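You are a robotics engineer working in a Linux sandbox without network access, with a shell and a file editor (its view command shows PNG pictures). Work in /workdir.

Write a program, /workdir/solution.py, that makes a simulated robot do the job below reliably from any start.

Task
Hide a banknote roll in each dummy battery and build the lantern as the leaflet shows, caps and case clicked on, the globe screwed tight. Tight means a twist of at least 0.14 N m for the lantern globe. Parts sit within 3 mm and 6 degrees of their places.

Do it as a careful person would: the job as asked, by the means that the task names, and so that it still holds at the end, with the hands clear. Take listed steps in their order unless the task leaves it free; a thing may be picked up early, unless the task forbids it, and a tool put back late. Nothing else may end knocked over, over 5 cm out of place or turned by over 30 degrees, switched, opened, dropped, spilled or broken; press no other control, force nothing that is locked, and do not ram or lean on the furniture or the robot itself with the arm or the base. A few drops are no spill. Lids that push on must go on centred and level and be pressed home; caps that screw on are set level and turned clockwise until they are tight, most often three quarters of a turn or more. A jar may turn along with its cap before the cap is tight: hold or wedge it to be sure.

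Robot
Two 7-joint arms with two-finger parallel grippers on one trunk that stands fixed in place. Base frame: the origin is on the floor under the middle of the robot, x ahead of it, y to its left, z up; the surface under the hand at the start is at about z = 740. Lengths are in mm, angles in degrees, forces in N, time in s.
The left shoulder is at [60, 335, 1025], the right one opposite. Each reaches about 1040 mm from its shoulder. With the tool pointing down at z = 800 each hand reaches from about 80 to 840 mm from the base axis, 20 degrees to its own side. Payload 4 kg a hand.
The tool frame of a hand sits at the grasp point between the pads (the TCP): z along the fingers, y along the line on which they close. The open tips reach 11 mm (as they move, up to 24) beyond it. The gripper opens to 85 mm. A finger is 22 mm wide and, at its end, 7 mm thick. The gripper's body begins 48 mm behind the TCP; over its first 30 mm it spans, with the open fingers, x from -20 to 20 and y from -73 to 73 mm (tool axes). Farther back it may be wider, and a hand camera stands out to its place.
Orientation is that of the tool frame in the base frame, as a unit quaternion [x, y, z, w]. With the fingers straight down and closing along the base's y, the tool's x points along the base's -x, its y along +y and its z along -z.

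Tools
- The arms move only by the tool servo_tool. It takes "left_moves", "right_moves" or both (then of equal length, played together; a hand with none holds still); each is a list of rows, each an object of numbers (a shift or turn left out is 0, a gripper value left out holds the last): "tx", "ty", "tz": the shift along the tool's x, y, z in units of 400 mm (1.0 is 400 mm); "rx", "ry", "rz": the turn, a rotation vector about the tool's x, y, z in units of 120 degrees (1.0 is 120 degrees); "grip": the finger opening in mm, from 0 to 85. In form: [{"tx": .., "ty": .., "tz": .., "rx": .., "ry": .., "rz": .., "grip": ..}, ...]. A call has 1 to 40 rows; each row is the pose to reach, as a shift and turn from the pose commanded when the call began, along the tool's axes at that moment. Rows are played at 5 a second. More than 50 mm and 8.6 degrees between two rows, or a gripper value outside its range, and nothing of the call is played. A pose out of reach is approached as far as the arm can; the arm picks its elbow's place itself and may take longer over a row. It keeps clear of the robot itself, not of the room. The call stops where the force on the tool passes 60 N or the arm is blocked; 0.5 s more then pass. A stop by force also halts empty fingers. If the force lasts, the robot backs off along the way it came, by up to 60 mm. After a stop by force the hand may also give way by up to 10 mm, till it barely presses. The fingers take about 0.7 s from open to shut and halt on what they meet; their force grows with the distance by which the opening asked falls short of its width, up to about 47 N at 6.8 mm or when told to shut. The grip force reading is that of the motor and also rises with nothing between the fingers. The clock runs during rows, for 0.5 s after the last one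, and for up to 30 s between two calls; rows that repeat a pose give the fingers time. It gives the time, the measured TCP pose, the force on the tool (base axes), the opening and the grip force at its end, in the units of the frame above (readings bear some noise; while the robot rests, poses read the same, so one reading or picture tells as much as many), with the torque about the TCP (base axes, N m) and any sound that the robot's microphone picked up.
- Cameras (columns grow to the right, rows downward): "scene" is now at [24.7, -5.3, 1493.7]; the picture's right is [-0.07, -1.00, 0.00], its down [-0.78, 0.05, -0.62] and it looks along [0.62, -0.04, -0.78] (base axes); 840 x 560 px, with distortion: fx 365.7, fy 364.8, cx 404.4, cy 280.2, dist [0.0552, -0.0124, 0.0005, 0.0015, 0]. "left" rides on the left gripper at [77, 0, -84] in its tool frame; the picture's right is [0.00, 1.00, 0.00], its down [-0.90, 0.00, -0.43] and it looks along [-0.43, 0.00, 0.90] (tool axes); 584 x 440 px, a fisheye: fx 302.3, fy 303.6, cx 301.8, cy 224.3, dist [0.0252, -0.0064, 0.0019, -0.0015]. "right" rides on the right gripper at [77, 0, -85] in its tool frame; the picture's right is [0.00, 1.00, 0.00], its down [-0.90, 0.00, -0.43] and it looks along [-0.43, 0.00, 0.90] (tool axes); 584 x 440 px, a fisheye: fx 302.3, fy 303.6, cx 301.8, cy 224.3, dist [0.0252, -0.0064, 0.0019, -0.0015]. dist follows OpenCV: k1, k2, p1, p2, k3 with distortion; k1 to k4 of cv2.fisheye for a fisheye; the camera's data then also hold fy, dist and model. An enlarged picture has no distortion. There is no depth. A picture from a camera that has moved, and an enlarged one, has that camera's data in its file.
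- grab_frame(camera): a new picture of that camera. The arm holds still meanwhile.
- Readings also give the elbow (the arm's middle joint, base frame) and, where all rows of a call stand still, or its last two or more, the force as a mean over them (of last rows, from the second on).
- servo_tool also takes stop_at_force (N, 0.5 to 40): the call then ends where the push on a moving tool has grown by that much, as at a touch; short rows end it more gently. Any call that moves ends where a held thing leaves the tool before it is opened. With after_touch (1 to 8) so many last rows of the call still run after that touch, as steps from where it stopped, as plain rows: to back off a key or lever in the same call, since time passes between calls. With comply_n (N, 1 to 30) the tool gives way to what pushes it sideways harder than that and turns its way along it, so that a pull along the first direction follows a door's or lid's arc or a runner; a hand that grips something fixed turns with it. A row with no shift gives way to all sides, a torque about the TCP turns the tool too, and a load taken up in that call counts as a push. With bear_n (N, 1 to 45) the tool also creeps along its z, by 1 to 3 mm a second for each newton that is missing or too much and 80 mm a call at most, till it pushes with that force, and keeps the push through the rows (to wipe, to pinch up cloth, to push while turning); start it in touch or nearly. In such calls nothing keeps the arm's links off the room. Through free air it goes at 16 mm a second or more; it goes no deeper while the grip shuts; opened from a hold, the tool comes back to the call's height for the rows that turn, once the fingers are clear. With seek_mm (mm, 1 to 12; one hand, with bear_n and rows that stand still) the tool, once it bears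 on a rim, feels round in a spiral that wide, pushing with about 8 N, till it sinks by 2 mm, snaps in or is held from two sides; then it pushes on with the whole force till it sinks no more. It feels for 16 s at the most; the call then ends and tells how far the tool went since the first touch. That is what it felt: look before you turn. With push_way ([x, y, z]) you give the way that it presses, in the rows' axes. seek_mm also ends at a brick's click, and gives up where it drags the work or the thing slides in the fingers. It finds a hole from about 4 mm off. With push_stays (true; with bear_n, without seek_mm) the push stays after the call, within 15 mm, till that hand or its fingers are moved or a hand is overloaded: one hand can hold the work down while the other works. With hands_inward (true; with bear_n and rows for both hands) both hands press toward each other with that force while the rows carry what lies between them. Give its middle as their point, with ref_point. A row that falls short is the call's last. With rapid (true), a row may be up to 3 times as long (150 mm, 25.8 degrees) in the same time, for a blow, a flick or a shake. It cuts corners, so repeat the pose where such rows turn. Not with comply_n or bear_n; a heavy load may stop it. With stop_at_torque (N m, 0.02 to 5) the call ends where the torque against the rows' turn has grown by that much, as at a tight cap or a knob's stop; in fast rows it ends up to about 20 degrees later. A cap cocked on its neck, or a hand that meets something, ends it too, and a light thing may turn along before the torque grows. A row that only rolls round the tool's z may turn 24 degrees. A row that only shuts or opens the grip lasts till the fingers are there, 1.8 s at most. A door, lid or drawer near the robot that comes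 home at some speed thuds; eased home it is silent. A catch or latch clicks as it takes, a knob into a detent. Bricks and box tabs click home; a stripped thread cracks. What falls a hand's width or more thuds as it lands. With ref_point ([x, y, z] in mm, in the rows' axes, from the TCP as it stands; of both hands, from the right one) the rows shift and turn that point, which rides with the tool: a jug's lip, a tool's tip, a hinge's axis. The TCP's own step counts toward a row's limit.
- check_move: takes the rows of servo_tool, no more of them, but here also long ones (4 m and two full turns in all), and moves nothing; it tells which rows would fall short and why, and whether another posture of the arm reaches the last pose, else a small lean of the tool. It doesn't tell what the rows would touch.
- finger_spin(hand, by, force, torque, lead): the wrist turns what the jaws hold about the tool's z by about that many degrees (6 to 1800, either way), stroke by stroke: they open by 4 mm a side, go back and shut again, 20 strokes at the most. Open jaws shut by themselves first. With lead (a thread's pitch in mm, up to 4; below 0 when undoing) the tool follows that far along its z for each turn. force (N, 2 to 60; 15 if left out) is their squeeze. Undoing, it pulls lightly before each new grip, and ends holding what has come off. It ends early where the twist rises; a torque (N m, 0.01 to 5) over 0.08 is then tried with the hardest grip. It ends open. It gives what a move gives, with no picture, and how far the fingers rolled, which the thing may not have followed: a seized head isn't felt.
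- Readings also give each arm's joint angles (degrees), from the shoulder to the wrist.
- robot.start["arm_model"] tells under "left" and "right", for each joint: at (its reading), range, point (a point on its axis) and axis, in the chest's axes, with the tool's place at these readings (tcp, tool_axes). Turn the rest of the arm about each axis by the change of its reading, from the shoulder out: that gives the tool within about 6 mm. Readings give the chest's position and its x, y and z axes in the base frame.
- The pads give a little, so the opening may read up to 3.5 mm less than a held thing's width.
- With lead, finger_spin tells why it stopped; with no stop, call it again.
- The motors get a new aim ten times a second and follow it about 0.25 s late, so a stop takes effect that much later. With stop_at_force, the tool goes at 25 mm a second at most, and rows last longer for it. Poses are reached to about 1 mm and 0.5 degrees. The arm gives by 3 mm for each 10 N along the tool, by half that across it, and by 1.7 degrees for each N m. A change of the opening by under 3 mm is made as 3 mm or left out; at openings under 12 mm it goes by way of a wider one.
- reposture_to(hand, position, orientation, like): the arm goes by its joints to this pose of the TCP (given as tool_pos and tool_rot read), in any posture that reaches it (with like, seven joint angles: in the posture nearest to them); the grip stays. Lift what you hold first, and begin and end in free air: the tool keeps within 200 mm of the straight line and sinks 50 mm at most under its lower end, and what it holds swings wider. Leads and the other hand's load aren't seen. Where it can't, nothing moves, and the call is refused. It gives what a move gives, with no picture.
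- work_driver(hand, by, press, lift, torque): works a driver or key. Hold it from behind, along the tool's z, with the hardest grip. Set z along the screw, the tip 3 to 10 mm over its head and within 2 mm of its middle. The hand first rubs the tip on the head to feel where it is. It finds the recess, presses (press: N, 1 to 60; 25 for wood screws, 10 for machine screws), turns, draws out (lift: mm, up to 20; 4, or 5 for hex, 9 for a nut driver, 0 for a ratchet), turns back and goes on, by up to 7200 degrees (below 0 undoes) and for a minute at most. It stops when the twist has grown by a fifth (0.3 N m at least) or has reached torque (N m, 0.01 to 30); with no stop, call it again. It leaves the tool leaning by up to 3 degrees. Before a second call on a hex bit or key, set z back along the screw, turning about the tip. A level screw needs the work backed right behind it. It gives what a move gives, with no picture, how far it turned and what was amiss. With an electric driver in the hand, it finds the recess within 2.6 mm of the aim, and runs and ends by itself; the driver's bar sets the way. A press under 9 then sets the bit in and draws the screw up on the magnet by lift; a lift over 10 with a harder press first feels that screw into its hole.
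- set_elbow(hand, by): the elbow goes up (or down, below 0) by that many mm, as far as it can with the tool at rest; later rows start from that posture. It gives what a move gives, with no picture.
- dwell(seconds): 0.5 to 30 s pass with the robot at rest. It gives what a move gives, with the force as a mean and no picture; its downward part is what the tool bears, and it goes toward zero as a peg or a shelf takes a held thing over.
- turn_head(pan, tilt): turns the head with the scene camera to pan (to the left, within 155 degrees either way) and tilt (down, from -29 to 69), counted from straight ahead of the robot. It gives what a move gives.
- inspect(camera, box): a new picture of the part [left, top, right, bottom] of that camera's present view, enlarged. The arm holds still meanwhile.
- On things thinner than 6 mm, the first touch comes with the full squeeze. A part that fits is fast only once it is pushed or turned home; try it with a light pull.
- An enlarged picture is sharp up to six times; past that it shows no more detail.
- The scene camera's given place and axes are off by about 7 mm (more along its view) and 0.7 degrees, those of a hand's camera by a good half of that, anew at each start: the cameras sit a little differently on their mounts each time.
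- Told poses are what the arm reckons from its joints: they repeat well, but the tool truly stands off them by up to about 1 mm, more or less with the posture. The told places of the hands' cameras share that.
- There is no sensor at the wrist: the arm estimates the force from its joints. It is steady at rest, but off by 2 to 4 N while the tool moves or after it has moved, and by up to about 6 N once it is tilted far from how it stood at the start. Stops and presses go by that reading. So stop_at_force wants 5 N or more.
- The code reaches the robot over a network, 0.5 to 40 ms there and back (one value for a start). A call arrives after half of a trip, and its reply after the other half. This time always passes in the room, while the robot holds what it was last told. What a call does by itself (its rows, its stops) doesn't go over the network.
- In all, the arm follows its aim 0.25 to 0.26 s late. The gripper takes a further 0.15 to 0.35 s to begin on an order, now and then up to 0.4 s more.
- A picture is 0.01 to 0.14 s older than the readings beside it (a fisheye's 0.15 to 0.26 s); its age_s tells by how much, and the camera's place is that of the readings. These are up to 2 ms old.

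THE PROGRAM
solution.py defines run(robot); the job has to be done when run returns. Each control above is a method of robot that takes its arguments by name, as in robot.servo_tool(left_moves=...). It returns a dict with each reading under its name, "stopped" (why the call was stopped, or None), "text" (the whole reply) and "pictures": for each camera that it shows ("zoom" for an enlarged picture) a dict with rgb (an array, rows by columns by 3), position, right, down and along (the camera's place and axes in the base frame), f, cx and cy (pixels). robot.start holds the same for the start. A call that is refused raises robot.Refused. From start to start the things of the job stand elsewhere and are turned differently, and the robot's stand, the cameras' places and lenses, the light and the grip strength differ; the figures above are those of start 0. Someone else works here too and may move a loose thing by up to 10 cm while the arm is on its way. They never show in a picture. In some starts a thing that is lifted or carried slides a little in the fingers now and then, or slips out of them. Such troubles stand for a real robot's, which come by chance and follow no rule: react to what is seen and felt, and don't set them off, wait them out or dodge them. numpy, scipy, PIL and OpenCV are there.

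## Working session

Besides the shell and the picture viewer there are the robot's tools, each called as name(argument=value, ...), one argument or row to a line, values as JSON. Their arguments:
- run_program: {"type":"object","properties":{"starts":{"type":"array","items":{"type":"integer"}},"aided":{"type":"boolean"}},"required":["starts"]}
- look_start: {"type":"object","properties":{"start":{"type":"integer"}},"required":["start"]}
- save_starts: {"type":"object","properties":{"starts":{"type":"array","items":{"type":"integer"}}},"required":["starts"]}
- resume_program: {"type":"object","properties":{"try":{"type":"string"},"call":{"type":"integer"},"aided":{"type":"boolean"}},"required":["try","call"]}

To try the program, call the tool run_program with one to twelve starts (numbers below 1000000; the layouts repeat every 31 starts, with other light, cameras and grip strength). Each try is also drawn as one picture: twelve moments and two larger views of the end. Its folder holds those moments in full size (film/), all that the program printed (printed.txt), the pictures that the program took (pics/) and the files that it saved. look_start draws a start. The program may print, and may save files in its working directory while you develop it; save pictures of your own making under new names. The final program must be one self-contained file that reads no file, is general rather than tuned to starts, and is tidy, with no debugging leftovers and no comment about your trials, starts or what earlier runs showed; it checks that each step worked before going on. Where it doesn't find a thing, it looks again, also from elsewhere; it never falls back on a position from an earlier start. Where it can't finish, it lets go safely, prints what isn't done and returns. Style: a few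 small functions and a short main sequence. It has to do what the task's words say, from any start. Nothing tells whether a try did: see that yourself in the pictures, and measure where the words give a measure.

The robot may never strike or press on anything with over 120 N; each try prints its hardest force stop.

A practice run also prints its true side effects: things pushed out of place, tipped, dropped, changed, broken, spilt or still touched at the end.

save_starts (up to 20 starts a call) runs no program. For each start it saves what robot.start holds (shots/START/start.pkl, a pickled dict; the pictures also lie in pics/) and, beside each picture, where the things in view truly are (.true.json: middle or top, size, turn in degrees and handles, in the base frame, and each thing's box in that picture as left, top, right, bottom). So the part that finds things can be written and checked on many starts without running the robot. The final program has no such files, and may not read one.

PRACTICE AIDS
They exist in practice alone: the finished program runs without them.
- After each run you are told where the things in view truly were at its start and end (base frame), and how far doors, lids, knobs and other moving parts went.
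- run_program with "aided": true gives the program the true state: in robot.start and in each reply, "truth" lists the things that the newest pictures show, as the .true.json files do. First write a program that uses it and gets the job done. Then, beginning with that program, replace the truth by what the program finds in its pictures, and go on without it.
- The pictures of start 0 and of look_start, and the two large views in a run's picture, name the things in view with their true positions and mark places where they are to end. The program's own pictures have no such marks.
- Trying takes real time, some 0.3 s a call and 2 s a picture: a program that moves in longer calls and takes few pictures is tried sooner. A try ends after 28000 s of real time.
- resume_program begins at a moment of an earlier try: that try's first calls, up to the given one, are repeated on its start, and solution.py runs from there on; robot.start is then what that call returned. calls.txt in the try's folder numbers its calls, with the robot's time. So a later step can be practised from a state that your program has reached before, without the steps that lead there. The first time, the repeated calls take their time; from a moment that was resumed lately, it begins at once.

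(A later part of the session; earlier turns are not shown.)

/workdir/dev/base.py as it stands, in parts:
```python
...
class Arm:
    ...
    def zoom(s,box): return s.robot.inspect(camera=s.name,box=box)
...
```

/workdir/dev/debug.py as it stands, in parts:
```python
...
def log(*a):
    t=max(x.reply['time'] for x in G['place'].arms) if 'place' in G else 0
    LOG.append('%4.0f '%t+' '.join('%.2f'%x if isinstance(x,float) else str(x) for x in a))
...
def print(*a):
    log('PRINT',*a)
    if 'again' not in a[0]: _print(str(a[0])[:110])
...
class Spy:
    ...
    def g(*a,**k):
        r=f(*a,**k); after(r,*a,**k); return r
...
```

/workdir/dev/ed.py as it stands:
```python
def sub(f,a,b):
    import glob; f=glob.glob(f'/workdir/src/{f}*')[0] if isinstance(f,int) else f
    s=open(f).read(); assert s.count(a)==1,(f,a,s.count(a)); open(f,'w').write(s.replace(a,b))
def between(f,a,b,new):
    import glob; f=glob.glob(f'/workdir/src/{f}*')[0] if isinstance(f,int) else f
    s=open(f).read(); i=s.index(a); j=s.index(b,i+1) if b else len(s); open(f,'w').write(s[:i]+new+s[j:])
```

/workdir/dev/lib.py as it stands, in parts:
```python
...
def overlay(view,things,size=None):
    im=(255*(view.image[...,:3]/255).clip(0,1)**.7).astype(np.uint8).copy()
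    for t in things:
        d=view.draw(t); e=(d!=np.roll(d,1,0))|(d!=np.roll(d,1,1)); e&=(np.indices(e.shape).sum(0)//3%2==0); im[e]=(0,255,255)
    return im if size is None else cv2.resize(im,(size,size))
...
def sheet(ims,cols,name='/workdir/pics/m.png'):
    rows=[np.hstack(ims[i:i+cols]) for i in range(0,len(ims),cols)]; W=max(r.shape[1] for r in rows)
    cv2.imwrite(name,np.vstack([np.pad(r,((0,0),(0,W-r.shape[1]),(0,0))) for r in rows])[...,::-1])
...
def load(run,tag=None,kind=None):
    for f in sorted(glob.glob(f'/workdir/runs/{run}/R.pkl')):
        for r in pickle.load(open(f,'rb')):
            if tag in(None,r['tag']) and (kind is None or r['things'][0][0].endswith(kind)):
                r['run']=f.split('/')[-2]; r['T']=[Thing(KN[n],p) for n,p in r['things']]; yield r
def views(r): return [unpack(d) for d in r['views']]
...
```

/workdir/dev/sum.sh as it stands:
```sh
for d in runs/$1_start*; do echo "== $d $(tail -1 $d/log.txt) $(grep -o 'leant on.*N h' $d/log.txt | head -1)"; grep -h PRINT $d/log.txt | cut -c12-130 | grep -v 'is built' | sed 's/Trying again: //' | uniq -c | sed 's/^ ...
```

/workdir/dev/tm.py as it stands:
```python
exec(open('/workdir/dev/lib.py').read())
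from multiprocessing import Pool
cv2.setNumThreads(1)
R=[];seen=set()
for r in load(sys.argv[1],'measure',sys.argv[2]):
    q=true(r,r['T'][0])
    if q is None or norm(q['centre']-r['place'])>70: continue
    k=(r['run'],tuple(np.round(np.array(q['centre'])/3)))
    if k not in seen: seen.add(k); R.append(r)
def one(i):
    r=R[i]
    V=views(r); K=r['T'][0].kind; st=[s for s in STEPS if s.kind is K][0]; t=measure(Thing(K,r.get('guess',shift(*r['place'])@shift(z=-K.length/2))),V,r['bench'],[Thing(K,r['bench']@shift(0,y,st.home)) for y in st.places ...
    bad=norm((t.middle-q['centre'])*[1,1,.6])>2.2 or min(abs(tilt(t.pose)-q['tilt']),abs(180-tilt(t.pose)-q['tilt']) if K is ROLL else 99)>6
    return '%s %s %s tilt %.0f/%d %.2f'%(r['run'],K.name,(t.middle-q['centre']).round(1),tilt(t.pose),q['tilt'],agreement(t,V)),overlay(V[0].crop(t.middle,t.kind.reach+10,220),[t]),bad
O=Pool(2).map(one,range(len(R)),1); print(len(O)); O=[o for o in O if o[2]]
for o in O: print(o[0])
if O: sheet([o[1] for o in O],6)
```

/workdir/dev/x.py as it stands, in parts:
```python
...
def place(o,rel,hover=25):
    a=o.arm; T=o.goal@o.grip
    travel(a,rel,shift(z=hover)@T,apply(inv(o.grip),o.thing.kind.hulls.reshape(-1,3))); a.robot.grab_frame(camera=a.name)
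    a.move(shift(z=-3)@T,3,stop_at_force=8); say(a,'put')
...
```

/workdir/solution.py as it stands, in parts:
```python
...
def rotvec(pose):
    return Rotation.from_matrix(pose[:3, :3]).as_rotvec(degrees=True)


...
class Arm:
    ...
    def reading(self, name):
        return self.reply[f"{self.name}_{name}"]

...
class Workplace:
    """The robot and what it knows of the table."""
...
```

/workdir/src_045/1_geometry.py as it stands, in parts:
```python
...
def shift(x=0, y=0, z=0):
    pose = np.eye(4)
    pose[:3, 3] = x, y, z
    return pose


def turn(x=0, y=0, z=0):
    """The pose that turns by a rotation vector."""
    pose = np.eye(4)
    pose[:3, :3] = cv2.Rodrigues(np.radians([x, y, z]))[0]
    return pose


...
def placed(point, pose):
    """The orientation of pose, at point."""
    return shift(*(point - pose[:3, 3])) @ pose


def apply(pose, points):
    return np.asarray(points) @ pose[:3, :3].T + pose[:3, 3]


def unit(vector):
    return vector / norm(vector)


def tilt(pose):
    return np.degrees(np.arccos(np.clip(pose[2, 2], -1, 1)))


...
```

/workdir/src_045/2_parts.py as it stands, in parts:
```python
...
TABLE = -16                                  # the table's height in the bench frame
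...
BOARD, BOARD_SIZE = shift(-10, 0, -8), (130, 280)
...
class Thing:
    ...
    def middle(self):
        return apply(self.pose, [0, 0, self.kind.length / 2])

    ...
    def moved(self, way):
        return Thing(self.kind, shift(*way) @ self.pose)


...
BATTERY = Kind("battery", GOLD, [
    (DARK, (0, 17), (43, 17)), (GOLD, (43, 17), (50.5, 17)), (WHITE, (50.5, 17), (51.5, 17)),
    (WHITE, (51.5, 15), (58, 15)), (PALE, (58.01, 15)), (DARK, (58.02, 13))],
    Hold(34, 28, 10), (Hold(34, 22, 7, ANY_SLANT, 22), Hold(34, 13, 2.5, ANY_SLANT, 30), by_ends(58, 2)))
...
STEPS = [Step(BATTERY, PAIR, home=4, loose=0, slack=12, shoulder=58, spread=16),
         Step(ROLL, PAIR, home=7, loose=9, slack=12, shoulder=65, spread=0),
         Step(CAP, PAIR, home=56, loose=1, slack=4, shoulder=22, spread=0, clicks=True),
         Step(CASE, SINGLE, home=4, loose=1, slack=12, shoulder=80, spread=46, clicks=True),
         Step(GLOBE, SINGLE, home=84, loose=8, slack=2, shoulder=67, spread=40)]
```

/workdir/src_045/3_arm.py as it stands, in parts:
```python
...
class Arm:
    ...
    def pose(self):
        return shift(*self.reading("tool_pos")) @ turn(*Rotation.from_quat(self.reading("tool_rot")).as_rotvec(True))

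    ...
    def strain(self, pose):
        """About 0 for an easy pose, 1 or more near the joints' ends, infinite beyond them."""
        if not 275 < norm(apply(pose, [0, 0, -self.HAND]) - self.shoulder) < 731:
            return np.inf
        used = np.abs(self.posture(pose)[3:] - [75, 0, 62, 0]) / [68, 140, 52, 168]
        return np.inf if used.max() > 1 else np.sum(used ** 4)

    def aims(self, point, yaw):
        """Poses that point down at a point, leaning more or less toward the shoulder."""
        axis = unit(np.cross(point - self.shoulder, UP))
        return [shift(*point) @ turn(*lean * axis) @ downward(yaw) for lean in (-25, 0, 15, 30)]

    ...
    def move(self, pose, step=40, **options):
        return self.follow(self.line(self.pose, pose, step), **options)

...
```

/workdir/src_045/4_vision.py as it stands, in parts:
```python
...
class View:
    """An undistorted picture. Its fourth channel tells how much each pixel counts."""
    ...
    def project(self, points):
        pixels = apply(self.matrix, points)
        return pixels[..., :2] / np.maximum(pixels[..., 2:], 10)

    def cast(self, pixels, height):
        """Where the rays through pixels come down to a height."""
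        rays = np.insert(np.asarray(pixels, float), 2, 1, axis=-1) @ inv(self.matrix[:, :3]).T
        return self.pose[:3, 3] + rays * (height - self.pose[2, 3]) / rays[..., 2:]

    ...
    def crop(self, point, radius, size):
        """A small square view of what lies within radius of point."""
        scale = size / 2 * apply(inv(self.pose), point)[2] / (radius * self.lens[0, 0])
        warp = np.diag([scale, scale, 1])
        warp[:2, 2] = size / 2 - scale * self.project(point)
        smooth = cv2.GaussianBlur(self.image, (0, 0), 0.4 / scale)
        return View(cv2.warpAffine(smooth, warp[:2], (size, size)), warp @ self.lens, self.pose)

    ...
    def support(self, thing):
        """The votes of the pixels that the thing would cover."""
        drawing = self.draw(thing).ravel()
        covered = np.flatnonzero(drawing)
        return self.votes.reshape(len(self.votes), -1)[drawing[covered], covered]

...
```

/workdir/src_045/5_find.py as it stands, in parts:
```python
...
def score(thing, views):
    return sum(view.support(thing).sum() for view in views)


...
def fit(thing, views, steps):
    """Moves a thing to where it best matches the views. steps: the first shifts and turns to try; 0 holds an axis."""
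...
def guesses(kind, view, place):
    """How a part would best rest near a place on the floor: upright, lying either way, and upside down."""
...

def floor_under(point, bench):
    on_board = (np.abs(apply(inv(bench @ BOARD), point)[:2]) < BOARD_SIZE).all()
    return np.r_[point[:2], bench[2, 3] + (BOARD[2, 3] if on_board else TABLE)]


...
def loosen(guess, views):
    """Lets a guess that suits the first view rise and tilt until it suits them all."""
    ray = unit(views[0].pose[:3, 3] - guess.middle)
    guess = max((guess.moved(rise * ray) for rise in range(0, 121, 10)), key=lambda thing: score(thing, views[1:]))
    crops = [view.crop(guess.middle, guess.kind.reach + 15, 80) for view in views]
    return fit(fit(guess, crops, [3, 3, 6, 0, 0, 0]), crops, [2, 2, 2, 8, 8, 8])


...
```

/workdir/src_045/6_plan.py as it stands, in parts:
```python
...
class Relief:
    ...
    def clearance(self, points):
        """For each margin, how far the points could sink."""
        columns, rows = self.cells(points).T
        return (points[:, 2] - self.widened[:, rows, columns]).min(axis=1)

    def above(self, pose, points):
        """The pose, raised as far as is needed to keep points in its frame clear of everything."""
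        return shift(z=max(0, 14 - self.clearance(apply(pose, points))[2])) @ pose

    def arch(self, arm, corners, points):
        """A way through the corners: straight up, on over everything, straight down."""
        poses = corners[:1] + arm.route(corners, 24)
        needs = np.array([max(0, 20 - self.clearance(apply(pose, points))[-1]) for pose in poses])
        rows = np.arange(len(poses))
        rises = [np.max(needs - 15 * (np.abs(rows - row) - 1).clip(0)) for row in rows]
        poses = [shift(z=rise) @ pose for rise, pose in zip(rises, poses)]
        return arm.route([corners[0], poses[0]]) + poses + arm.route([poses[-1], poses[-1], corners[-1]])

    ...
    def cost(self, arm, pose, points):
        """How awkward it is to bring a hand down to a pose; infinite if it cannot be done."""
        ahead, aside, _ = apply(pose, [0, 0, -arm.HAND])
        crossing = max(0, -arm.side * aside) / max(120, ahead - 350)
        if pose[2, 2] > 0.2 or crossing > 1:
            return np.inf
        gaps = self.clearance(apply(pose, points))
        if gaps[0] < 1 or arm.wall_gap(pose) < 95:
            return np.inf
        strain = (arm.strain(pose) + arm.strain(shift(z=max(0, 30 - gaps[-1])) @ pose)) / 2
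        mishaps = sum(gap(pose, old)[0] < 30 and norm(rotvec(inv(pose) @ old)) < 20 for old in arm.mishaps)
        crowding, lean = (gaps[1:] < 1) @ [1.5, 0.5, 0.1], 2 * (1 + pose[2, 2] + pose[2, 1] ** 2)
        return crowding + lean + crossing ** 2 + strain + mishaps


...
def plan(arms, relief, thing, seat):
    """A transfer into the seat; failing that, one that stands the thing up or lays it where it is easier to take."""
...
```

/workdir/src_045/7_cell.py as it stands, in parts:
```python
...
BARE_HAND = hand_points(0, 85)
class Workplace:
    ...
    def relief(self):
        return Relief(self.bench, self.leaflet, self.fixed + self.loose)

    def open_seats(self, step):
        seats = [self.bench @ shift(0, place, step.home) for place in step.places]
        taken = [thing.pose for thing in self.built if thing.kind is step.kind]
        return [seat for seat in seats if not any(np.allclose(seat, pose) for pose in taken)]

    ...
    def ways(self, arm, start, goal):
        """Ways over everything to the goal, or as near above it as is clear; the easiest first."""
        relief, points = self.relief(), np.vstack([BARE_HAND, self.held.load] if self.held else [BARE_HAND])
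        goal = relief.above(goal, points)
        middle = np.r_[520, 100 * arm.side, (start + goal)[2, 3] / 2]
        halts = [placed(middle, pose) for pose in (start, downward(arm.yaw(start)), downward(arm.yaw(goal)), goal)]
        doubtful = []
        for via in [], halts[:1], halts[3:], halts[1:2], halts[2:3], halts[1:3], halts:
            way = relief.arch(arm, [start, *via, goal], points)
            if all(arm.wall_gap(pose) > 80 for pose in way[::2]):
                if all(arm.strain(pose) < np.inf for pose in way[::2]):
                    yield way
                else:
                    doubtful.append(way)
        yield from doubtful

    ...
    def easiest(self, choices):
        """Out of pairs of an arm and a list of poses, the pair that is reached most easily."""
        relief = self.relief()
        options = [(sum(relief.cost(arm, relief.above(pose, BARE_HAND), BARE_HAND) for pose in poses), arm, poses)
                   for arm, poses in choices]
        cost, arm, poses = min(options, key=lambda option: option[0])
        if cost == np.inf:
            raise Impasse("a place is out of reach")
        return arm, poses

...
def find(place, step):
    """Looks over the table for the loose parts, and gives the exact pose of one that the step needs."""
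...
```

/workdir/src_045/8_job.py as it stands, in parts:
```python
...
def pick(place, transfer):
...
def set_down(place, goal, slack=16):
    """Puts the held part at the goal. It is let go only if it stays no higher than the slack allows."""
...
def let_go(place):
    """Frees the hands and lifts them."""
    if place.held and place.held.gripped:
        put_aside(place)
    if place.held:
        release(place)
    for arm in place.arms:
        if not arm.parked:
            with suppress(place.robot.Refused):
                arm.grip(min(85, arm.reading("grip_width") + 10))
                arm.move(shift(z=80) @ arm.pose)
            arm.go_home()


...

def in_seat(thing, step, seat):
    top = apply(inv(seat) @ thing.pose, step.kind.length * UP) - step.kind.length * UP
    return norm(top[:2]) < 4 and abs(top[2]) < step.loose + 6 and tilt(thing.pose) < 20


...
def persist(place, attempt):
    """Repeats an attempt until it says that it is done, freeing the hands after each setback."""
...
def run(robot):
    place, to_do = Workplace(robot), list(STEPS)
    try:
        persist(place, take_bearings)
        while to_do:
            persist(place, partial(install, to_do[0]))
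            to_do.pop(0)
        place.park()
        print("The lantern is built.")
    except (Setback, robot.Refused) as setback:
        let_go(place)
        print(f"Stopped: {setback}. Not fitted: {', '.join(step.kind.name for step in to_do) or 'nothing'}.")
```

```bash
cd /workdir && cat dev/lib.py; cat > /tmp/a.py <<'E'
exec(open('/workdir/dev/lib.py').read())
r=load('048_start21','measure','battery')[0]
V=views(r); g=Thing(BATTERY,r['guess']); print(g.middle,tilt(g.pose),[round(score(g,[v])) for v in V])
ray=unit(V[0].pose[:3,3]-g.middle)
print([round(score(g.moved(x*ray),V[1:])) for x in range(-20,121,10)])
t=Thing(BATTERY,shift(706,39,748)); print([round(score(t,[v])) for v in V])
behind = floor_under(V[0].cast(V[0].project(g.middle), r['bench'][2, 3] + 15), r['bench'])
for x in guesses(BATTERY,V[0],behind): l=loosen(x,V); print(x.middle.round(),round(tilt(x.pose)),l.middle.round(),round(score(l,V)))
sheet([overlay(v.crop(t.middle,70,300),[g]) for v in V],3)
E
python3 /tmp/a.py
```

```text
import glob,pickle,time,sys
for f in sorted(glob.glob('/workdir/src/*.py')): exec(compile(open(f).read(),f,'exec'))
np.set_printoptions(precision=2,suppress=True,linewidth=170)
PAL=np.array([[0,0,0],[255,255,255],[70,70,70],[0,200,0],[255,220,0],[255,100,255],[200,100,0],[0,0,255],[150,30,30],[200,200,200]],np.uint8)
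def overlay(view,things,size=None):
    im=(255*(view.image[...,:3]/255).clip(0,1)**.7).astype(np.uint8).copy()
    for t in things:
        d=view.draw(t); e=(d!=np.roll(d,1,0))|(d!=np.roll(d,1,1)); e&=(np.indices(e.shape).sum(0)//3%2==0); im[e]=(0,255,255)
    return im if size is None else cv2.resize(im,(size,size))
def classes(view):
    v=view.votes.copy(); v=v.clip(-1,1)/WEIGHTS.clip(0,1)[:,None,None]; v[BRASS]-=.01; v[STEEL]=-1; return PAL[v.argmax(0)]
def sheet(ims,cols,name='/workdir/pics/m.png'):
    rows=[np.hstack(ims[i:i+cols]) for i in range(0,len(ims),cols)]; W=max(r.shape[1] for r in rows)
    cv2.imwrite(name,np.vstack([np.pad(r,((0,0),(0,W-r.shape[1]),(0,0))) for r in rows])[...,::-1])
KIND={'battery':BATTERY,'roll':ROLL,'cap':CAP,'case':CASE,'globe':GLOBE}
KN={k.name:k for k in KIND.values()}
def unpack(d): return View(np.dstack([cv2.imdecode(d['jpg'],1)[...,::-1],cv2.imdecode(d['alpha'],0)/255]).astype(np.float32),d['lens'],d['pose'])
def load(run,tag=None,kind=None):
    for f in sorted(glob.glob(f'/workdir/runs/{run}/R.pkl')):
        for r in pickle.load(open(f,'rb')):
            if tag in(None,r['tag']) and (kind is None or r['things'][0][0].endswith(kind)):
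                r['run']=f.split('/')[-2]; r['T']=[Thing(KN[n],p) for n,p in r['things']]; yield r
def views(r): return [unpack(d) for d in r['views']]
def true(r,t):
    c=[q for q in r['truth'] or [] if q['name'].endswith(t.kind.name)]
    return min(c,key=lambda q:norm(q['centre']-t.middle)) if c else NoneTraceback (most recent call last):
  File "/tmp/a.py", line 2, in <module>
    r=load('048_start21','measure','battery')[0]
      ~~~~~~~~~~~~~~~~~~~~~~~~~~~~~~~~~~~~~~~^^^
TypeError: 'generator' object is not subscriptable
```

View /workdir/pics/m.png

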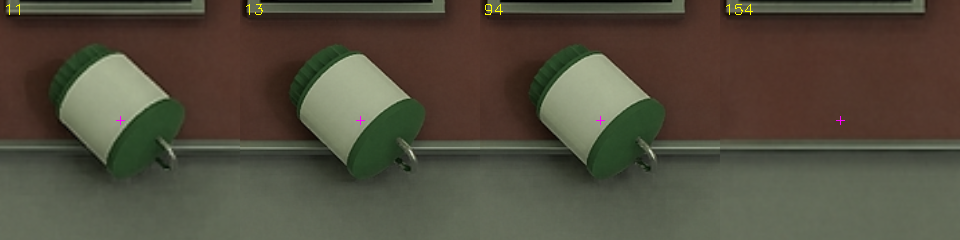

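```bash
cd /workdir && sed -i "s/^r=load(\(.*\))\[0\]/r=next(load(\1))/" /tmp/a.py && python3 /tmp/a.py
```

```text
[714.62  39.87 769.01] 0.0 [136, -2152, -2969]
[-11999, -7514, -5122, -6178, -15437, -34358, -54656, -63553, -71759, -72521, -54718, -44219, -17013, -6122, -1530]
[4820, 13647, 12931]
[707.  41. 777.] 0 [706.  40. 779.] 37462
[630.  16. 765.] 90 [631.  21. 768.] -3
[630.  16. 765.] 90 [631.  10. 788.] 0
[716.  49. 777.] 180 [639.  78. 818.] 0
```

View /workdir/pics/m.png

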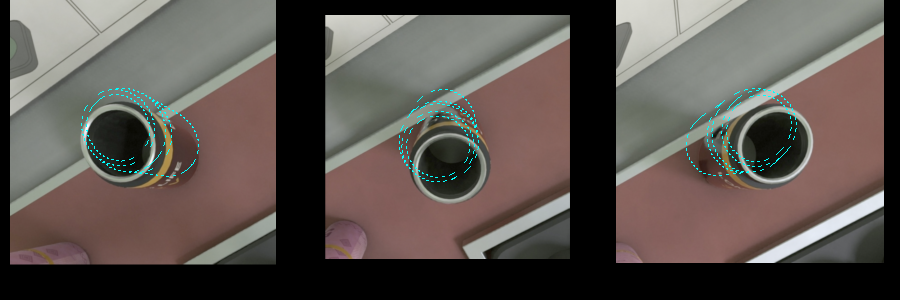

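```bash
cd /workdir && cat >> dev/lib.py <<'E'
def raw_views(r):
    import json
    out=[]
    for v in views(r):
        best=None
        for f in glob.glob(f"/workdir/runs/{r['run']}/pics/*zoom.json"):
            j=json.load(open(f))
            if abs(j['f']-v.lens[0,0])<.2 and abs(j['cx']-v.lens[0,2])<.2 and norm(j['position']-v.pose[:3,3])<15:
                im=cv2.imread(f[:-4]+'png')[...,::-1].astype(np.float32)
                if im.shape[:2]==v.image.shape[:2]:
                    m=v.image[...,:3].max(2)<200; g=(v.image[...,:3][m].mean(0)+.5)/im[m].mean(0); e=np.abs(im*g-v.image[...,:3]).mean()
                    if best is None or e<best[0]: best=e,im*g,g
        out.append(View(np.dstack([best[1],v.image[...,3]]).astype(np.float32),v.lens,v.pose))
    return out
E
sed -i 's/V=views(r)/V=raw_views(r)/; s/^sheet.*/sheet([cv2.resize(np.uint8(127+127*np.dstack([v.votes[DARK],v.votes[DARK],v.votes[PALE]])),(300,300)) for v in V],3)/' /tmp/a.py; python3 /tmp/a.py
```

```text
[714.62  39.87 769.01] 0.0 [-132, -2103, -3311]
[-12088, -7978, -5414, -6393, -15490, -34016, -53614, -63387, -71426, -72654, -54803, -44656, -17119, -6215, -1595]
[4181, 13665, 12732]
[707.  41. 777.] 0 [680.  15. 852.] -35891
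[630.  16. 765.] 90 [631.  20. 769.] -31
[630.  16. 765.] 90 [631.  10. 788.] -2
[716.  49. 777.] 180 [639.  78. 818.] 0
```

```bash
cd /workdir && cat >> /tmp/a.py <<'E'
x=next(guesses(BATTERY,V[0],behind)); ray=unit(V[0].pose[:3,3]-x.middle); print(x.middle)
print([round(score(x.moved(k*ray),V[1:])) for k in range(0,121,10)])
crops=[v.crop(x.middle,BATTERY.reach+15,80) for v in V]; a=fit(x,crops,[3,3,6,0,0,0]); print(score(x,crops),a.middle,score(a,crops),score(t,crops))
E
python3 /tmp/a.py | tail -3
```

```text
[707.4   41.48 777.01]
[-174, -12724, -34071, -52216, -61262, -66384, -70589, -57547, -38989, -16399, -5624, -833, -12]
477.44556 [706.28  39.9  779.3 ] 1079.9261 772.5623
```

```bash
cd /workdir && (time python3 dev/tm.py '04[1-48]*' '' ) 2>&1 | tail -25 | cut -c1-100 > /tmp/before.txt; cat /tmp/before.txt
```

```text
324
041_start139 globe [ 2.6 -1.8  0.6] tilt 90/88 0.85
041_start167 banknote roll [-2.2  0.2  0.5] tilt 0/0 0.85
041_start167 globe [-2.7  0.5  0.6] tilt 90/88 0.88
042_start69 cap [ 0.7 -3.7 -3.6] tilt 164/90 0.87
042_start69 cap [-0.4 -4.1 -2.3] tilt 142/90 0.88
042_start78 battery [ 4.  -0.4 -5. ] tilt 90/105 0.91
042_start78 battery [ 3.4  1.7 -5. ] tilt 90/104 0.91
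042_start78 battery [ 3.4  2.3 -4. ] tilt 90/102 0.93
042_start78 battery [ 4.   2.2 -4. ] tilt 90/103 0.92

real	3m10.814s
user	6m4.634s
sys	0m11.537s
```

```bash
cd /workdir && python3 - <<'E'
exec(open('dev/ed.py').read())
sub(5,'''    ray = unit(views[0].pose[:3, 3] - guess.middle)
    guess = max((guess.moved(rise * ray) for rise in range(0, 121, 10)), key=lambda thing: score(thing, views[1:]))
''','''    risen = [guess.moved(rise * unit(views[0].pose[:3, 3] - guess.middle)) for rise in range(0, 121, 10)]
    guess = max(risen, key=lambda thing: sum(view.support(thing).clip(0).sum() for view in views[1:]))
''')
E
(time python3 dev/tm.py '04[1-48]*' '' ) 2>&1 | tail -25 | cut -c1-100
```

```text
324
041_start139 globe [ 2.6 -1.8  0.6] tilt 90/88 0.85
041_start167 banknote roll [-2.2  0.2  0.5] tilt 0/0 0.85
041_start167 globe [-2.6  0.6  0.6] tilt 90/88 0.88
042_start69 cap [ 0.7 -3.7 -3.6] tilt 164/90 0.87
042_start69 cap [-0.4 -4.1 -2.3] tilt 142/90 0.88
042_start78 battery [ 4.  -0.4 -5. ] tilt 90/105 0.91
042_start78 battery [ 3.4  1.7 -5. ] tilt 90/104 0.91
042_start78 battery [ 3.4  2.3 -4. ] tilt 90/102 0.93
042_start78 battery [ 4.   2.2 -4. ] tilt 90/103 0.92

real	3m0.038s
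user	5m44.164s
sys	0m10.778s
```

```bash
cd /workdir && python3 - <<'E'
exec(open('dev/ed.py').read())
sub(3,'''    def aims(self, point, yaw):''','''    def eased(self, pose):
        """The pose, leant a little about the grasp point if the arm is too short for it."""
        span = apply(pose, [0, 0, -self.HAND]) - self.shoulder
        lean = np.clip(norm(span) - 718, 0, 40) / 5 * np.cross(pose[:3, 2], unit(span))
        return placed(pose[:3, 3], turn(*lean) @ pose)

    def aims(self, point, yaw):''')
sub(6,'''    def above(self, pose, points):
        """The pose, raised as far as is needed to keep points in its frame clear of everything."""
        return shift(z=max(0, 14 - self.clearance(apply(pose, points))[2])) @ pose
''','''    def above(self, arm, pose, points):
        """The pose, raised as far as is needed to keep points in its frame clear of everything."""
        return arm.eased(shift(z=max(0, 14 - self.clearance(apply(pose, points))[2])) @ pose)
''')
sub(6,'poses = [shift(z=rise) @ pose for rise, pose in zip(rises, poses)]','poses = [arm.eased(shift(z=rise) @ pose) for rise, pose in zip(rises, poses)]')
sub(6,'arm.strain(shift(z=max(0, 30 - gaps[-1])) @ pose)) / 2','arm.strain(arm.eased(shift(z=max(0, 30 - gaps[-1])) @ pose))) / 2')
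sub(7,'goal = relief.above(goal, points)','goal = relief.above(arm, goal, points)')
sub(7,'''        options = [(sum(relief.cost(arm, relief.above(pose, BARE_HAND), BARE_HAND) for pose in poses), arm, poses)''','''        options = [(sum(relief.cost(arm, relief.above(arm, pose, BARE_HAND), BARE_HAND) for pose in poses), arm, poses)''')
sub(8,'arm.move(shift(z=80) @ arm.pose)','arm.move(arm.eased(shift(z=80) @ arm.pose))')
sub(5,'''def floor_under(point, bench):
    on_board = (np.abs(apply(inv(bench @ BOARD), point)[:2]) < BOARD_SIZE).all()
    return np.r_[point[:2], bench[2, 3] + (BOARD[2, 3] if on_board else TABLE)]
''','''def inside_board(point, bench):
    """How far within the board's edge a point is."""
    return np.min(BOARD_SIZE - np.abs(apply(inv(bench @ BOARD), point)[:2]))


def floor_under(point, bench):
    return np.r_[point[:2], bench[2, 3] + (BOARD[2, 3] if inside_board(point, bench) > 0 else TABLE)]
''')
sub(8,'''def in_seat(thing, step, seat):''','''def secure_globe(place, setbacks):
    """Stands the globe up if it lies across the board's edge, from where it could roll away; True once that is over."""
    step = STEPS[-1]
    globe = find(place, step)
    if abs(inside_board(globe.middle, place.bench)) > 15:
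        return True
    transfer = plan(place.arms, place.relief(), globe, *place.open_seats(step))
    if transfer:
        pick(place, transfer)
        set_down(place, transfer.goal)
    return not transfer


def in_seat(thing, step, seat):''')
sub(8,'''        persist(place, take_bearings)
''','''        persist(place, take_bearings)
        persist(place, secure_globe)
''')
E
awk 'length>120' src/*.py; grep -n 'above(' src/*.py dev/*.py | cut -c1-120; cat dev/rr.py | head -50
```

```text
src/6_plan.py:58:    def above(self, arm, pose, points):
src/7_cell.py:42:        goal = relief.above(arm, goal, points)
src/7_cell.py:72:        options = [(sum(relief.cost(arm, relief.above(arm, pose, BARE_HAND), BARE_HAND) for pose in pos
__name__='__x__'
exec(open('/workdir/dev/rp.py').read())
cv2.setNumThreads(1)
def one(i):
    g=np.random.default_rng(i); st=STEPS[i%5]; K=st.kind; p=Workplace(Fake)
    p.bench=shift(g.choice([608,658]),g.choice([-100,-50,0,50]),756); fx=g.uniform(152,182); p.leaflet=p.bench@shift(fx,g.uniform(-80,80),TABLE)
    for a in p.arms: a.wall=p.bench[1,3]+WALL
    for s in STEPS[:i%5]: p.built+=[Thing(s.kind,q) for q in p.open_seats(s)]
    R=p.relief()
    while 1:
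        x,y,h=g.uniform(-300,170) if g.random()<.6 else g.uniform(100,170),g.uniform(-350,350),g.uniform(0,360)
        ud=K is CAP and g.random()<.6
        t=Thing(K,shift(*floor_under(apply(p.bench,[x,y,0]),p.bench))@turn(z=h)@(K.upside_down if ud else K.lying))
        if R.clearance(t.points)[0]>-1: break
    c=chain(p,t,shift(z=st.loose)@p.open_seats(st)[0])
    print('.',end='',flush=True)
    if 'fit' not in c: print(i,K.name,p.bench[:2,3],'%.0f %.0f h%.0f'%(x,y,h),'ud'*ud,'leaflet %.0f'%fx,c,flush=True)
for i in range(int(sys.argv[1]),int(sys.argv[2])): one(i)
```

```bash
cd /workdir && python3 - <<'E'
exec(open('dev/ed.py').read())
sub(8,'''        persist(place, secure_globe)
''','''        with suppress(Setback):
            persist(place, secure_globe)
''')
E
cat dev/rp.py; cat src/*.py dev/debug.py > solution.py
```

```text
exec(open('/workdir/dev/lib.py').read())
Camera.__init__=lambda *a:None
class Fake: start={}
def world(r):
    t=r['T'][0]; p=Workplace(Fake); p.bench,p.leaflet=r['bench'],r['leaflet']
    for a in p.arms: a.wall=p.bench[1,3]+WALL
    sp=[s for s in load(r['run'],'spot') if s['line']<r['line']][-1]
    p.loose=[o for o in sp['T'] if not(o.kind is t.kind and norm(o.middle-r['place'])<15)]
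    for st in STEPS:
        if st.kind is t.kind: break
        p.built+=[Thing(st.kind,s) for s in p.open_seats(st)]
    return p,t,shift(z=st.loose)@p.open_seats(st)[0]
def chain(p,t,seat):
    out=[]; t0=time.time()
    for i in range(5):
        x=plan(p.arms,p.relief(),t,seat)
        if not x: out.append('NONE'); break
        if x.hold is t.kind.fitting: out.append('fit'); break
        out.append('%s s%.0f>t%.0f h%.0f'%(x.arm.name[0],180-tilt(x.grip),tilt(x.goal),np.degrees(np.arctan2(x.goal[1,2],x.goal[0,2])))); t=Thing(t.kind,x.goal)
    return ', '.join(out)+' %.0fs'%(time.time()-t0)
if __name__=='__main__':
    for r in list(load(sys.argv[1],'measure',sys.argv[2]))[int(sys.argv[3]):int(sys.argv[4])]:
        p,t,seat=world(r); print(t.middle.round(),round(tilt(t.pose)),chain(p,t,seat))
```

run_program(
  starts=[20,21,22],
  aided=true,
)

```text
start 20: the program ran to its end; ended at 883 s after 577 calls; force stops 0; side effects: none; picture: runs/049_start20/film.png
truly, at the start (base frame, mm): dummy battery middle [656.0, 213.0, 777.0], turned 83.0 degrees; pink banknote roll middle [569.0, 141.0, 780.0], turned 87.0 degrees; dummy battery middle [709.0, 114.0, 777.0], turned -89.0 degrees; pink banknote roll middle [686.0, 60.0, 780.0], turned 174.0 degrees; battery cap middle [492.0, 200.0, 759.0], turned -172.0 degrees; battery cap middle [485.0, 314.0, 759.0], turned 20.0 degrees; lantern case middle [563.0, -165.0, 771.0], turned -156.0 degrees; lantern globe middle [478.0, 20.0, 776.0], turned -176.0 degrees; lantern foot middle [608.0, 50.0, 765.0], turned -90.0 degrees; red parts board middle [598.0, 50.0, 748.0], turned -90.0 degrees; lantern leaflet middle [847.0, 97.0, 873.0], turned -90.0 degrees
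truly, at the end (base frame, mm): dummy battery middle [609.0, 31.0, 789.0], turned 75.0 degrees; pink banknote roll middle [609.0, 31.0, 795.0], turned 87.0 degrees; dummy battery middle [609.0, 70.0, 789.0], turned -102.0 degrees; pink banknote roll middle [610.0, 70.0, 795.0], turned 165.0 degrees; battery cap middle [609.0, 70.0, 823.0], turned -177.0 degrees; battery cap middle [609.0, 31.0, 823.0], turned 24.0 degrees; lantern case middle [608.0, 51.0, 818.0], turned -90.0 degrees; lantern globe middle [608.0, 51.0, 884.0], turned -90.0 degrees
The lantern is built.

start 21: the program ran to its end; ended at 1033 s after 667 calls; force stops 0; side effects: none; picture: runs/049_start21/film.png
truly, at the start (base frame, mm): dummy battery middle [650.0, 209.0, 777.0], turned 137.0 degrees; pink banknote roll middle [621.0, 89.0, 780.0], turned -32.0 degrees; dummy battery middle [706.0, 39.0, 777.0], turned -21.0 degrees; pink banknote roll middle [684.0, 119.0, 780.0], turned -176.0 degrees; battery cap middle [488.0, 94.0, 759.0], turned -68.0 degrees; battery cap middle [719.0, 254.0, 759.0], turned 159.0 degrees; lantern case middle [670.0, -219.0, 771.0], turned -4.0 degrees; lantern globe middle [471.0, -12.0, 775.0], turned -140.0 degrees; lantern foot middle [608.0, 0.0, 765.0], turned -90.0 degrees; red parts board middle [598.0, 0.0, 748.0], turned -90.0 degrees
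truly, at the end (base frame, mm): dummy battery middle [608.0, -20.0, 789.0], turned 141.0 degrees; pink banknote roll middle [607.0, 19.0, 795.0], turned -40.0 degrees; dummy battery middle [608.0, 19.0, 789.0], turned -30.0 degrees; pink banknote roll middle [607.0, -19.0, 795.0], turned -178.0 degrees; battery cap middle [608.0, 19.0, 823.0], turned -81.0 degrees; battery cap middle [608.0, -20.0, 823.0], turned 68.0 degrees; lantern case middle [608.0, 0.0, 818.0], turned 90.0 degrees; lantern globe middle [608.0, 0.0, 884.0], turned 91.0 degrees
The lantern is built.

start 22: the program ran to its end; ended at 866 s after 582 calls; force stops 0; side effects: none; picture: runs/049_start22/film.png
truly, at the start (base frame, mm): dummy battery middle [744.0, 179.0, 777.0], turned 92.0 degrees; pink banknote roll middle [643.0, -191.0, 780.0], turned -13.0 degrees; dummy battery middle [739.0, 62.0, 777.0], turned 76.0 degrees; pink banknote roll middle [691.0, 191.0, 780.0], turned -44.0 degrees; battery cap middle [511.0, 277.0, 755.0], turned 69.0 degrees; battery cap middle [526.0, 203.0, 759.0], turned -169.0 degrees; lantern case middle [632.0, -113.0, 771.0], turned 166.0 degrees; lantern globe middle [552.0, -241.0, 776.0], turned 69.0 degrees; lantern foot middle [658.0, 0.0, 765.0], turned -90.0 degrees; red parts board middle [648.0, 0.0, 748.0], turned -90.0 degrees
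truly, at the end (base frame, mm): dummy battery middle [658.0, -19.0, 789.0], turned 20.0 degrees; pink banknote roll middle [659.0, -20.0, 795.0], turned -22.0 degrees; pink banknote roll middle [658.0, 19.0, 795.0], turned -41.0 degrees; battery cap middle [658.0, -19.0, 823.0], turned 180.0 degrees; battery cap middle [658.0, 20.0, 823.0], turned -168.0 degrees; lantern case middle [658.0, 0.0, 818.0], turned -90.0 degrees; lantern globe middle [658.0, 0.0, 884.0], turned -90.0 degrees
The lantern is built.
```

```bash
cd /workdir; sh dev/sum.sh 049 | paste - - | cut -c9-400; for s in 20 21 22; do echo == $s; grep -E 'fall short|check_move|plan none|agree 0\.[0-5]' runs/049_start$s/log.txt | sed 's/  */ /g' | cut -c1-260; done; echo; awk '$1>560' runs/049_start22/log.txt | sed 's/  */ /g' | cut -c1-200; grep -n -i globe runs/049_start21/log.txt | head -4 | cut -c1-150
```

```text
049_start20  883 cpu 64.73 	1 a part has slipped out of the fingers. 
049_start21 1033 cpu 73.57 	1 a part has slipped out of the fingers. 1 the battery has moved. 1 a part has slipped out of the fingers. 
049_start22  866 cpu 53.67 	
== 20
== 21
== 22

 577 lower [-0.6 0.2 -0.9] [-0.3, -0.5, 3.7] 31.60
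 585 spot #456 2 of 2 []
 602 measure case [637.4 -99.3 806. ] tilt 0 ERR [-0.6 0.7 0. ]/0 y-180 h93 agree 0.86
 602 plan right fit slant 0 yaw 183>270 [657.2 0.5 761. ] tilt 0
 626 lower [ 0.2 -0.4 1.2] [-1.6, -0.5, 3.9] 47.70
 650 came down [-0.6 -0.4 1.7] aim 861.51
 654 pushed 20 z 863.10 f 7.30
 654 #498 servo_tool 35 heard: snap
 658 pushed 35 z 861.90 f 10.90
 668 spot #508 1 of 1 []
 683 measure globe [ 556.1 -241.9 776.6] tilt 90 ERR [0.1 1.1 0.6]/88 y-9 h-111 agree 0.87
 683 plan right turn slant 45 yaw 249>315 [ 557.9 -140.1 748. ] tilt 0
 704 lower [ 0.2 -0.1 0.5] [-0.3, -0.8, 0.9] 53.60
 712 spot #538 1 of 1 []
 728 measure globe [ 559.4 -142.6 791.5] tilt 0 ERR [-0.6 0.4 0.5]/0 y140 h50 agree 0.96
 728 plan right fit slant 0 yaw 245>195 [657.2 0.5 848. ] tilt 0
 748 lower [ 0. -0.2 0.1] [-1.5, -1.3, 0.2] 56.40
 758 came down [ 0.1 -0.9 0.8] aim 906.65
 758 #570 finger_spin fingers rolled: 720.0 strokes: 6
 820 #571 finger_spin fingers rolled: 173.0 strokes: 4 stopped: the twist at the wrist rose to the torque asked for
 856 came down [ 0.9 -0.2 -1.1] aim 929.40
 866 PRINT The lantern is built.
 866 cpu 53.67
4: 114  measure globe [471.  -11.1 776.6] tilt 90 ERR [0.  0.9 1.6]/90 y-140 h-138 agree 0.89
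11: 179  measure globe [ 428.7 -146.4  768.6] tilt 90 ERR [-0.3 -0.4 -0.4]/92 y-68 h-158 agree 0.95
72: 837  measure globe [ 428.5 -145.9  768.6] tilt 90 ERR [-0.5  0.1 -0.4]/92 y-68 h-157 agree 0.95
76: 886  measure globe [ 508.1 -119.1  791.5] tilt 0 ERR [ 0.1 -0.1  0.5]/0 y-135 h134 agree 0.95
```

```bash
cd /workdir && python3 - <<'E'
for s in (20,22):
    L=[l.split() for l in open(f'runs/046_start{s}/calls.txt') if l[0].isdigit()]
    idx=[i for i,l in enumerate(L) if l[3]=='reposture_to' and float(l[1])>30]
    print(s,[L[i][:2] for i in idx])
    if s==20: print(' '.join('%s:%s'%(l[1].split('.')[0],l[3][:3]) for l in L[idx[0]-28:idx[-1]+3]))
E
ls runs/046_start20/film
```

```text
20 []
00_0s.png
01_34s.png
02_79s.png
03_121s.png
04_172s.png
05_241s.png
06_300s.png
07_417s.png
08_576s.png
09_710s.png
10_836s.png
11_942s.pngTraceback (most recent call last):
  File "<stdin>", line 5, in <module>
IndexError: list index out of range
```

```bash
cd /workdir && python3 - <<'E'
import itertools
for s,a,b in ((20,420,640),(22,700,900)):
    L=[l.split() for l in open(f'runs/046_start{s}/calls.txt') if l[0].isdigit()]
    L=[l for l in L if a<float(l[1])<b]
    print(s,' '.join((lambda g:('%s(%s@%s)'%(k,g[0][0],g[0][1].split('.')[0]) if k in('ins','rep','set') else k[0])+(str(len(g)) if len(g)>1 else ''))(list(g)) for k,g in itertools.groupby(L,key=lambda l:l[3][:3])))
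E
```

```text
20 s2 ins(321@421) c s3 ins(326@425) c s4 ins(332@430) s c s4 ins(339@439) s3 c s8 c s9 c s4 ins(367@477) s c s4 ins(374@487) c s3 ins(379@491) c s3 ins(384@496) s c s3 ins(390@504) s3 c s5 c s9 c s4 ins(415@538) s c s2 ins(420@546) c s2 ins(424@550) c s2 ins(428@554) s c s2 ins(433@563) s3 c s4 c s2 ins(445@583) s c s2 ins(450@592) c s2 ins(454@596) c s2 ins(458@600) s c s2 ins(463@606) s3 c s4 c s2 c s2
22 s2 ins(519@701) c s2 ins(523@704) c s2 ins(527@708) s c s2 ins(532@715) s3 c s6 rep(543@736) ins(544@736) s c s2 ins(549@744) c s2 ins(553@749) c s4 rep(559@758) ins(560@758) s c s8 rep(571@775) ins(572@775) s c s2 ins(577@784) c s2 ins(581@788) c s2 ins(585@791) s c s2 ins(590@797) s c s2 c s6 ins(602@814) c s3 ins(607@819) c s3 ins(612@823) s2 rep(615@829) ins(616@829) s c s2 ins(621@838) c s2 ins(625@841) c s2 ins(629@845) s c s2 ins(634@851) s c s2 ins(639@857) c s2 ins(643@861) c s2 ins(647@865) s2 rep(650@872) ins(651@872) s c s2 ins(656@880) c s2 ins(660@884) c s2 ins(664@888) s c s2 ins(669@894) s c
```

```bash
cd /workdir && cat >> dev/debug.py <<'E'
_travel=Workplace.travel
def _t(s,arm,goal):
    p0=arm.pose
    try: _travel(s,arm,goal)
    except Setback as e:
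        if 'slipped' not in str(e): log('TRAVEL',arm.name,'from',p0[:3,3],rotvec(p0),'goal',goal[:3,3],rotvec(goal),'at',arm.pose[:3,3],rotvec(arm.pose),arm.reading('joint angles'))
        raise
Workplace.travel=_t
E
cat src_045/*.py dev/debug.py > solution.py; cat >> solution.py <<'E'
_run3=run
def run(robot):
    _run3(robot); raise SystemExit('experiment only')
E
```

```text
(no output)
```

run_program(
  starts=[20],
  aided=true,
)

```text
start 20: the program crashed; ended at 975 s after 641 calls; force stops 0; side effects: none; picture: runs/050_start20/film.png
truly, at the start (base frame, mm): dummy battery middle [656.0, 213.0, 777.0], turned 83.0 degrees; pink banknote roll middle [569.0, 141.0, 780.0], turned 87.0 degrees; dummy battery middle [709.0, 114.0, 777.0], turned -89.0 degrees; pink banknote roll middle [686.0, 60.0, 780.0], turned 174.0 degrees; battery cap middle [492.0, 200.0, 759.0], turned -172.0 degrees; battery cap middle [485.0, 314.0, 759.0], turned 20.0 degrees; lantern case middle [563.0, -165.0, 771.0], turned -156.0 degrees; lantern globe middle [478.0, 20.0, 776.0], turned -176.0 degrees; lantern foot middle [608.0, 50.0, 765.0], turned -90.0 degrees; red parts board middle [598.0, 50.0, 748.0], turned -90.0 degrees; lantern leaflet middle [847.0, 97.0, 873.0], turned -90.0 degrees
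truly, at the end (base frame, mm): dummy battery middle [608.0, 30.0, 789.0], turned 79.0 degrees; pink banknote roll middle [608.0, 30.0, 795.0], turned 93.0 degrees; dummy battery middle [608.0, 69.0, 789.0], turned -100.0 degrees; pink banknote roll middle [608.0, 70.0, 795.0], turned 173.0 degrees; battery cap middle [608.0, 69.0, 823.0], turned -178.0 degrees; battery cap middle [608.0, 30.0, 823.0], turned -17.0 degrees; lantern case middle [608.0, 50.0, 818.0], turned -90.0 degrees; lantern globe middle [608.0, 50.0, 884.0], turned 88.0 degrees
The lantern is built.
experiment only
```

```bash
cd /workdir && grep -B7 -A3 'Trying' runs/050_start20/log.txt | sed 's/  */ /g' | cut -c1-300 | head -50
```

```text
 403 pushed 20 z 858.20 f 7.70
 403 #306 servo_tool 35 heard: snap
 407 pushed 35 z 857.20 f 6.50
 416 spot #315 3 of 3 []
 436 measure cap [484.7 314.3 759. ] tilt 0 ERR [-0.3 0.3 0. ]/0 y20 h5 agree 0.95
 436 plan left fit slant 0 yaw 125>120 [607.7 29.6 813. ] tilt 0
 450 #347 servo_tool stopped in row 6 (left hand): the held thing left the tool; the commanded pose is now the measured one
 452 PRINT Trying again: a part has slipped out of the fingers.
 462 spot #356 3 of 3 []
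 481 measure cap [530.4 208.9 759. ] tilt 0 ERR [ 0.4 -0.1 0. ]/0 y22 h10 agree 0.96
 481 plan left fit slant 0 yaw 160>120 [607.7 29.6 813. ] tilt 0
```

```bash
cd /workdir && python3 - <<'E'
import itertools
for s,a,b in ((20,335,425),(20,636,760)):
    L=[l.split() for l in open(f'runs/046_start{s}/calls.txt') if l[0].isdigit()]
    L=[l for l in L if a<float(l[1])<b]
    print(s,' '.join((lambda g:('%s(%s@%s)'%(k,g[0][0],g[0][1].split('.')[0]) if k in('ins','rep','set') else k[0])+(str(len(g)) if len(g)>1 else ''))(list(g)) for k,g in itertools.groupby(L,key=lambda l:l[3][:3])))
E
```

```text
20 s3 c s4 ins(265@346) s c s4 ins(272@357) c s3 ins(277@362) c s3 ins(282@366) s c s3 ins(288@374) s3 c s5 c s10 c s4 ins(314@411) s c s4 ins(321@421) c s2
20 s11 c s4 ins(493@665) s c s4 ins(500@674) c s2 ins(504@678) c s2 ins(508@682) s c s3 ins(514@699) s3 c s6 c s4 ins(530@723) s c s4 ins(537@732) c s2 ins(541@736) c s2 ins(545@740) s c s4 c s2 ins(555@757)
```

```bash
cd /workdir && cat > solution.py <<'E'
def run(robot):
    print(robot.start['text'][:1000])
    raise SystemExit('experiment only')
E
sed -n '545,552p' runs/046_start20/calls.txt | tr '\n' ';'
```

```text
545 740.5 s inspect;546 743.9 s servo_tool;547 743.9 s check_move;548 746.9 s servo_tool;549 749.0 s servo_tool;550 750.3 s servo_tool;551 751.0 s servo_tool;552 751.0 s check_move;
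```

resume_program(
  try="046_start20",
  call=549,
  aided=true,
)

```text
start 20: the program crashed; ended at 749 s after 0 calls; force stops 0; side effects: none; picture: runs/051_start20/film.png
truly, at the start (base frame, mm): dummy battery middle [656.0, 213.0, 777.0], turned 83.0 degrees; pink banknote roll middle [569.0, 141.0, 780.0], turned 87.0 degrees; dummy battery middle [709.0, 114.0, 777.0], turned -89.0 degrees; pink banknote roll middle [686.0, 60.0, 780.0], turned 174.0 degrees; battery cap middle [492.0, 200.0, 759.0], turned -172.0 degrees; battery cap middle [485.0, 314.0, 759.0], turned 20.0 degrees; lantern case middle [563.0, -165.0, 771.0], turned -156.0 degrees; lantern globe middle [478.0, 20.0, 776.0], turned -176.0 degrees; lantern foot middle [608.0, 50.0, 765.0], turned -90.0 degrees; red parts board middle [598.0, 50.0, 748.0], turned -90.0 degrees; lantern leaflet middle [847.0, 97.0, 873.0], turned -90.0 degrees
truly, at the end (base frame, mm): dummy battery middle [609.0, 30.0, 789.0], turned 74.0 degrees; pink banknote roll middle [609.0, 30.0, 795.0], turned 85.0 degrees; dummy battery middle [609.0, 69.0, 789.0], turned -101.0 degrees; pink banknote roll middle [608.0, 68.0, 795.0], turned 167.0 degrees; battery cap middle [609.0, 69.0, 823.0], turned -179.0 degrees; battery cap middle [609.0, 30.0, 823.0], turned -18.0 degrees; lantern case middle [609.0, 50.0, 818.0], turned -91.0 degrees; lantern globe middle [512.0, 7.0, 776.0], turned -128.0 degrees
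time: 749.0
left_tool_pos: [429.5, 300.0, 1119.9]
left_tool_rot: [0.954, -0.3, 0.0, 0.0]
left_ft_force: [0.2, 1.1, 0.1]
left_ft_torque: [-0.28, -0.05, -0.05]
left_grip_width: 85.1
left_grip_force: 0.0
left_joint angles: [-37.7, 13.7, -54.5, 83.2, 11.1, 88.8, 18.6]
left_elbow: [130.0, 394.1, 1434.9]
right_tool_pos: [430.0, -359.7, 1119.9]
right_tool_rot: [0.954, 0.301, 0.0, 0.002]
right_ft_force: [-0.5, -0.2, 0.6]
right_ft_torque: [0.08, -0.25, 0.08]
right_grip_width: 74.2
right_grip_force: 0.2
right_joint angles: [-56.8, 21.1, -75.5, 83.0, 20.6, 91.3, 17.9]
right_elbow: [130.9, -456.9, 1420.1]
left joints allow a turn about the tool's z of: [200.0, -200.0]
chest position: [0.0, -0.1, 1024.7]
chest axes: [[1.0, 0.0001, 0.0], [-0.0001, 1.0, 0.0], [0.0, 0.0, 1.0]]
head pan, tilt: [0.0, 55.0]
experiment only
```

```bash
cd /workdir && python3 - <<'E'
import itertools
for s,a,b in ((20,755,950),):
    L=[l.split() for l in open(f'runs/046_start{s}/calls.txt') if l[0].isdigit()]
    L=[l for l in L if a<float(l[1])<b]
    print(s,' '.join((lambda g:('%s(%s@%s)'%(k,g[0][0],g[0][1].split('.')[0]) if k in('ins','rep','set') else k[0])+(str(len(g)) if len(g)>1 else ''))(list(g)) for k,g in itertools.groupby(L,key=lambda l:l[3][:3])))
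E
```

```text
20 s2 ins(555@757) s3 c s2 c s4 c s2 ins(570@786) s c s4 ins(577@794) c s3 ins(582@798) c s3 ins(587@803) s c s3 ins(593@810) s3 c s5 c s5 f2 c s7 c s3
```

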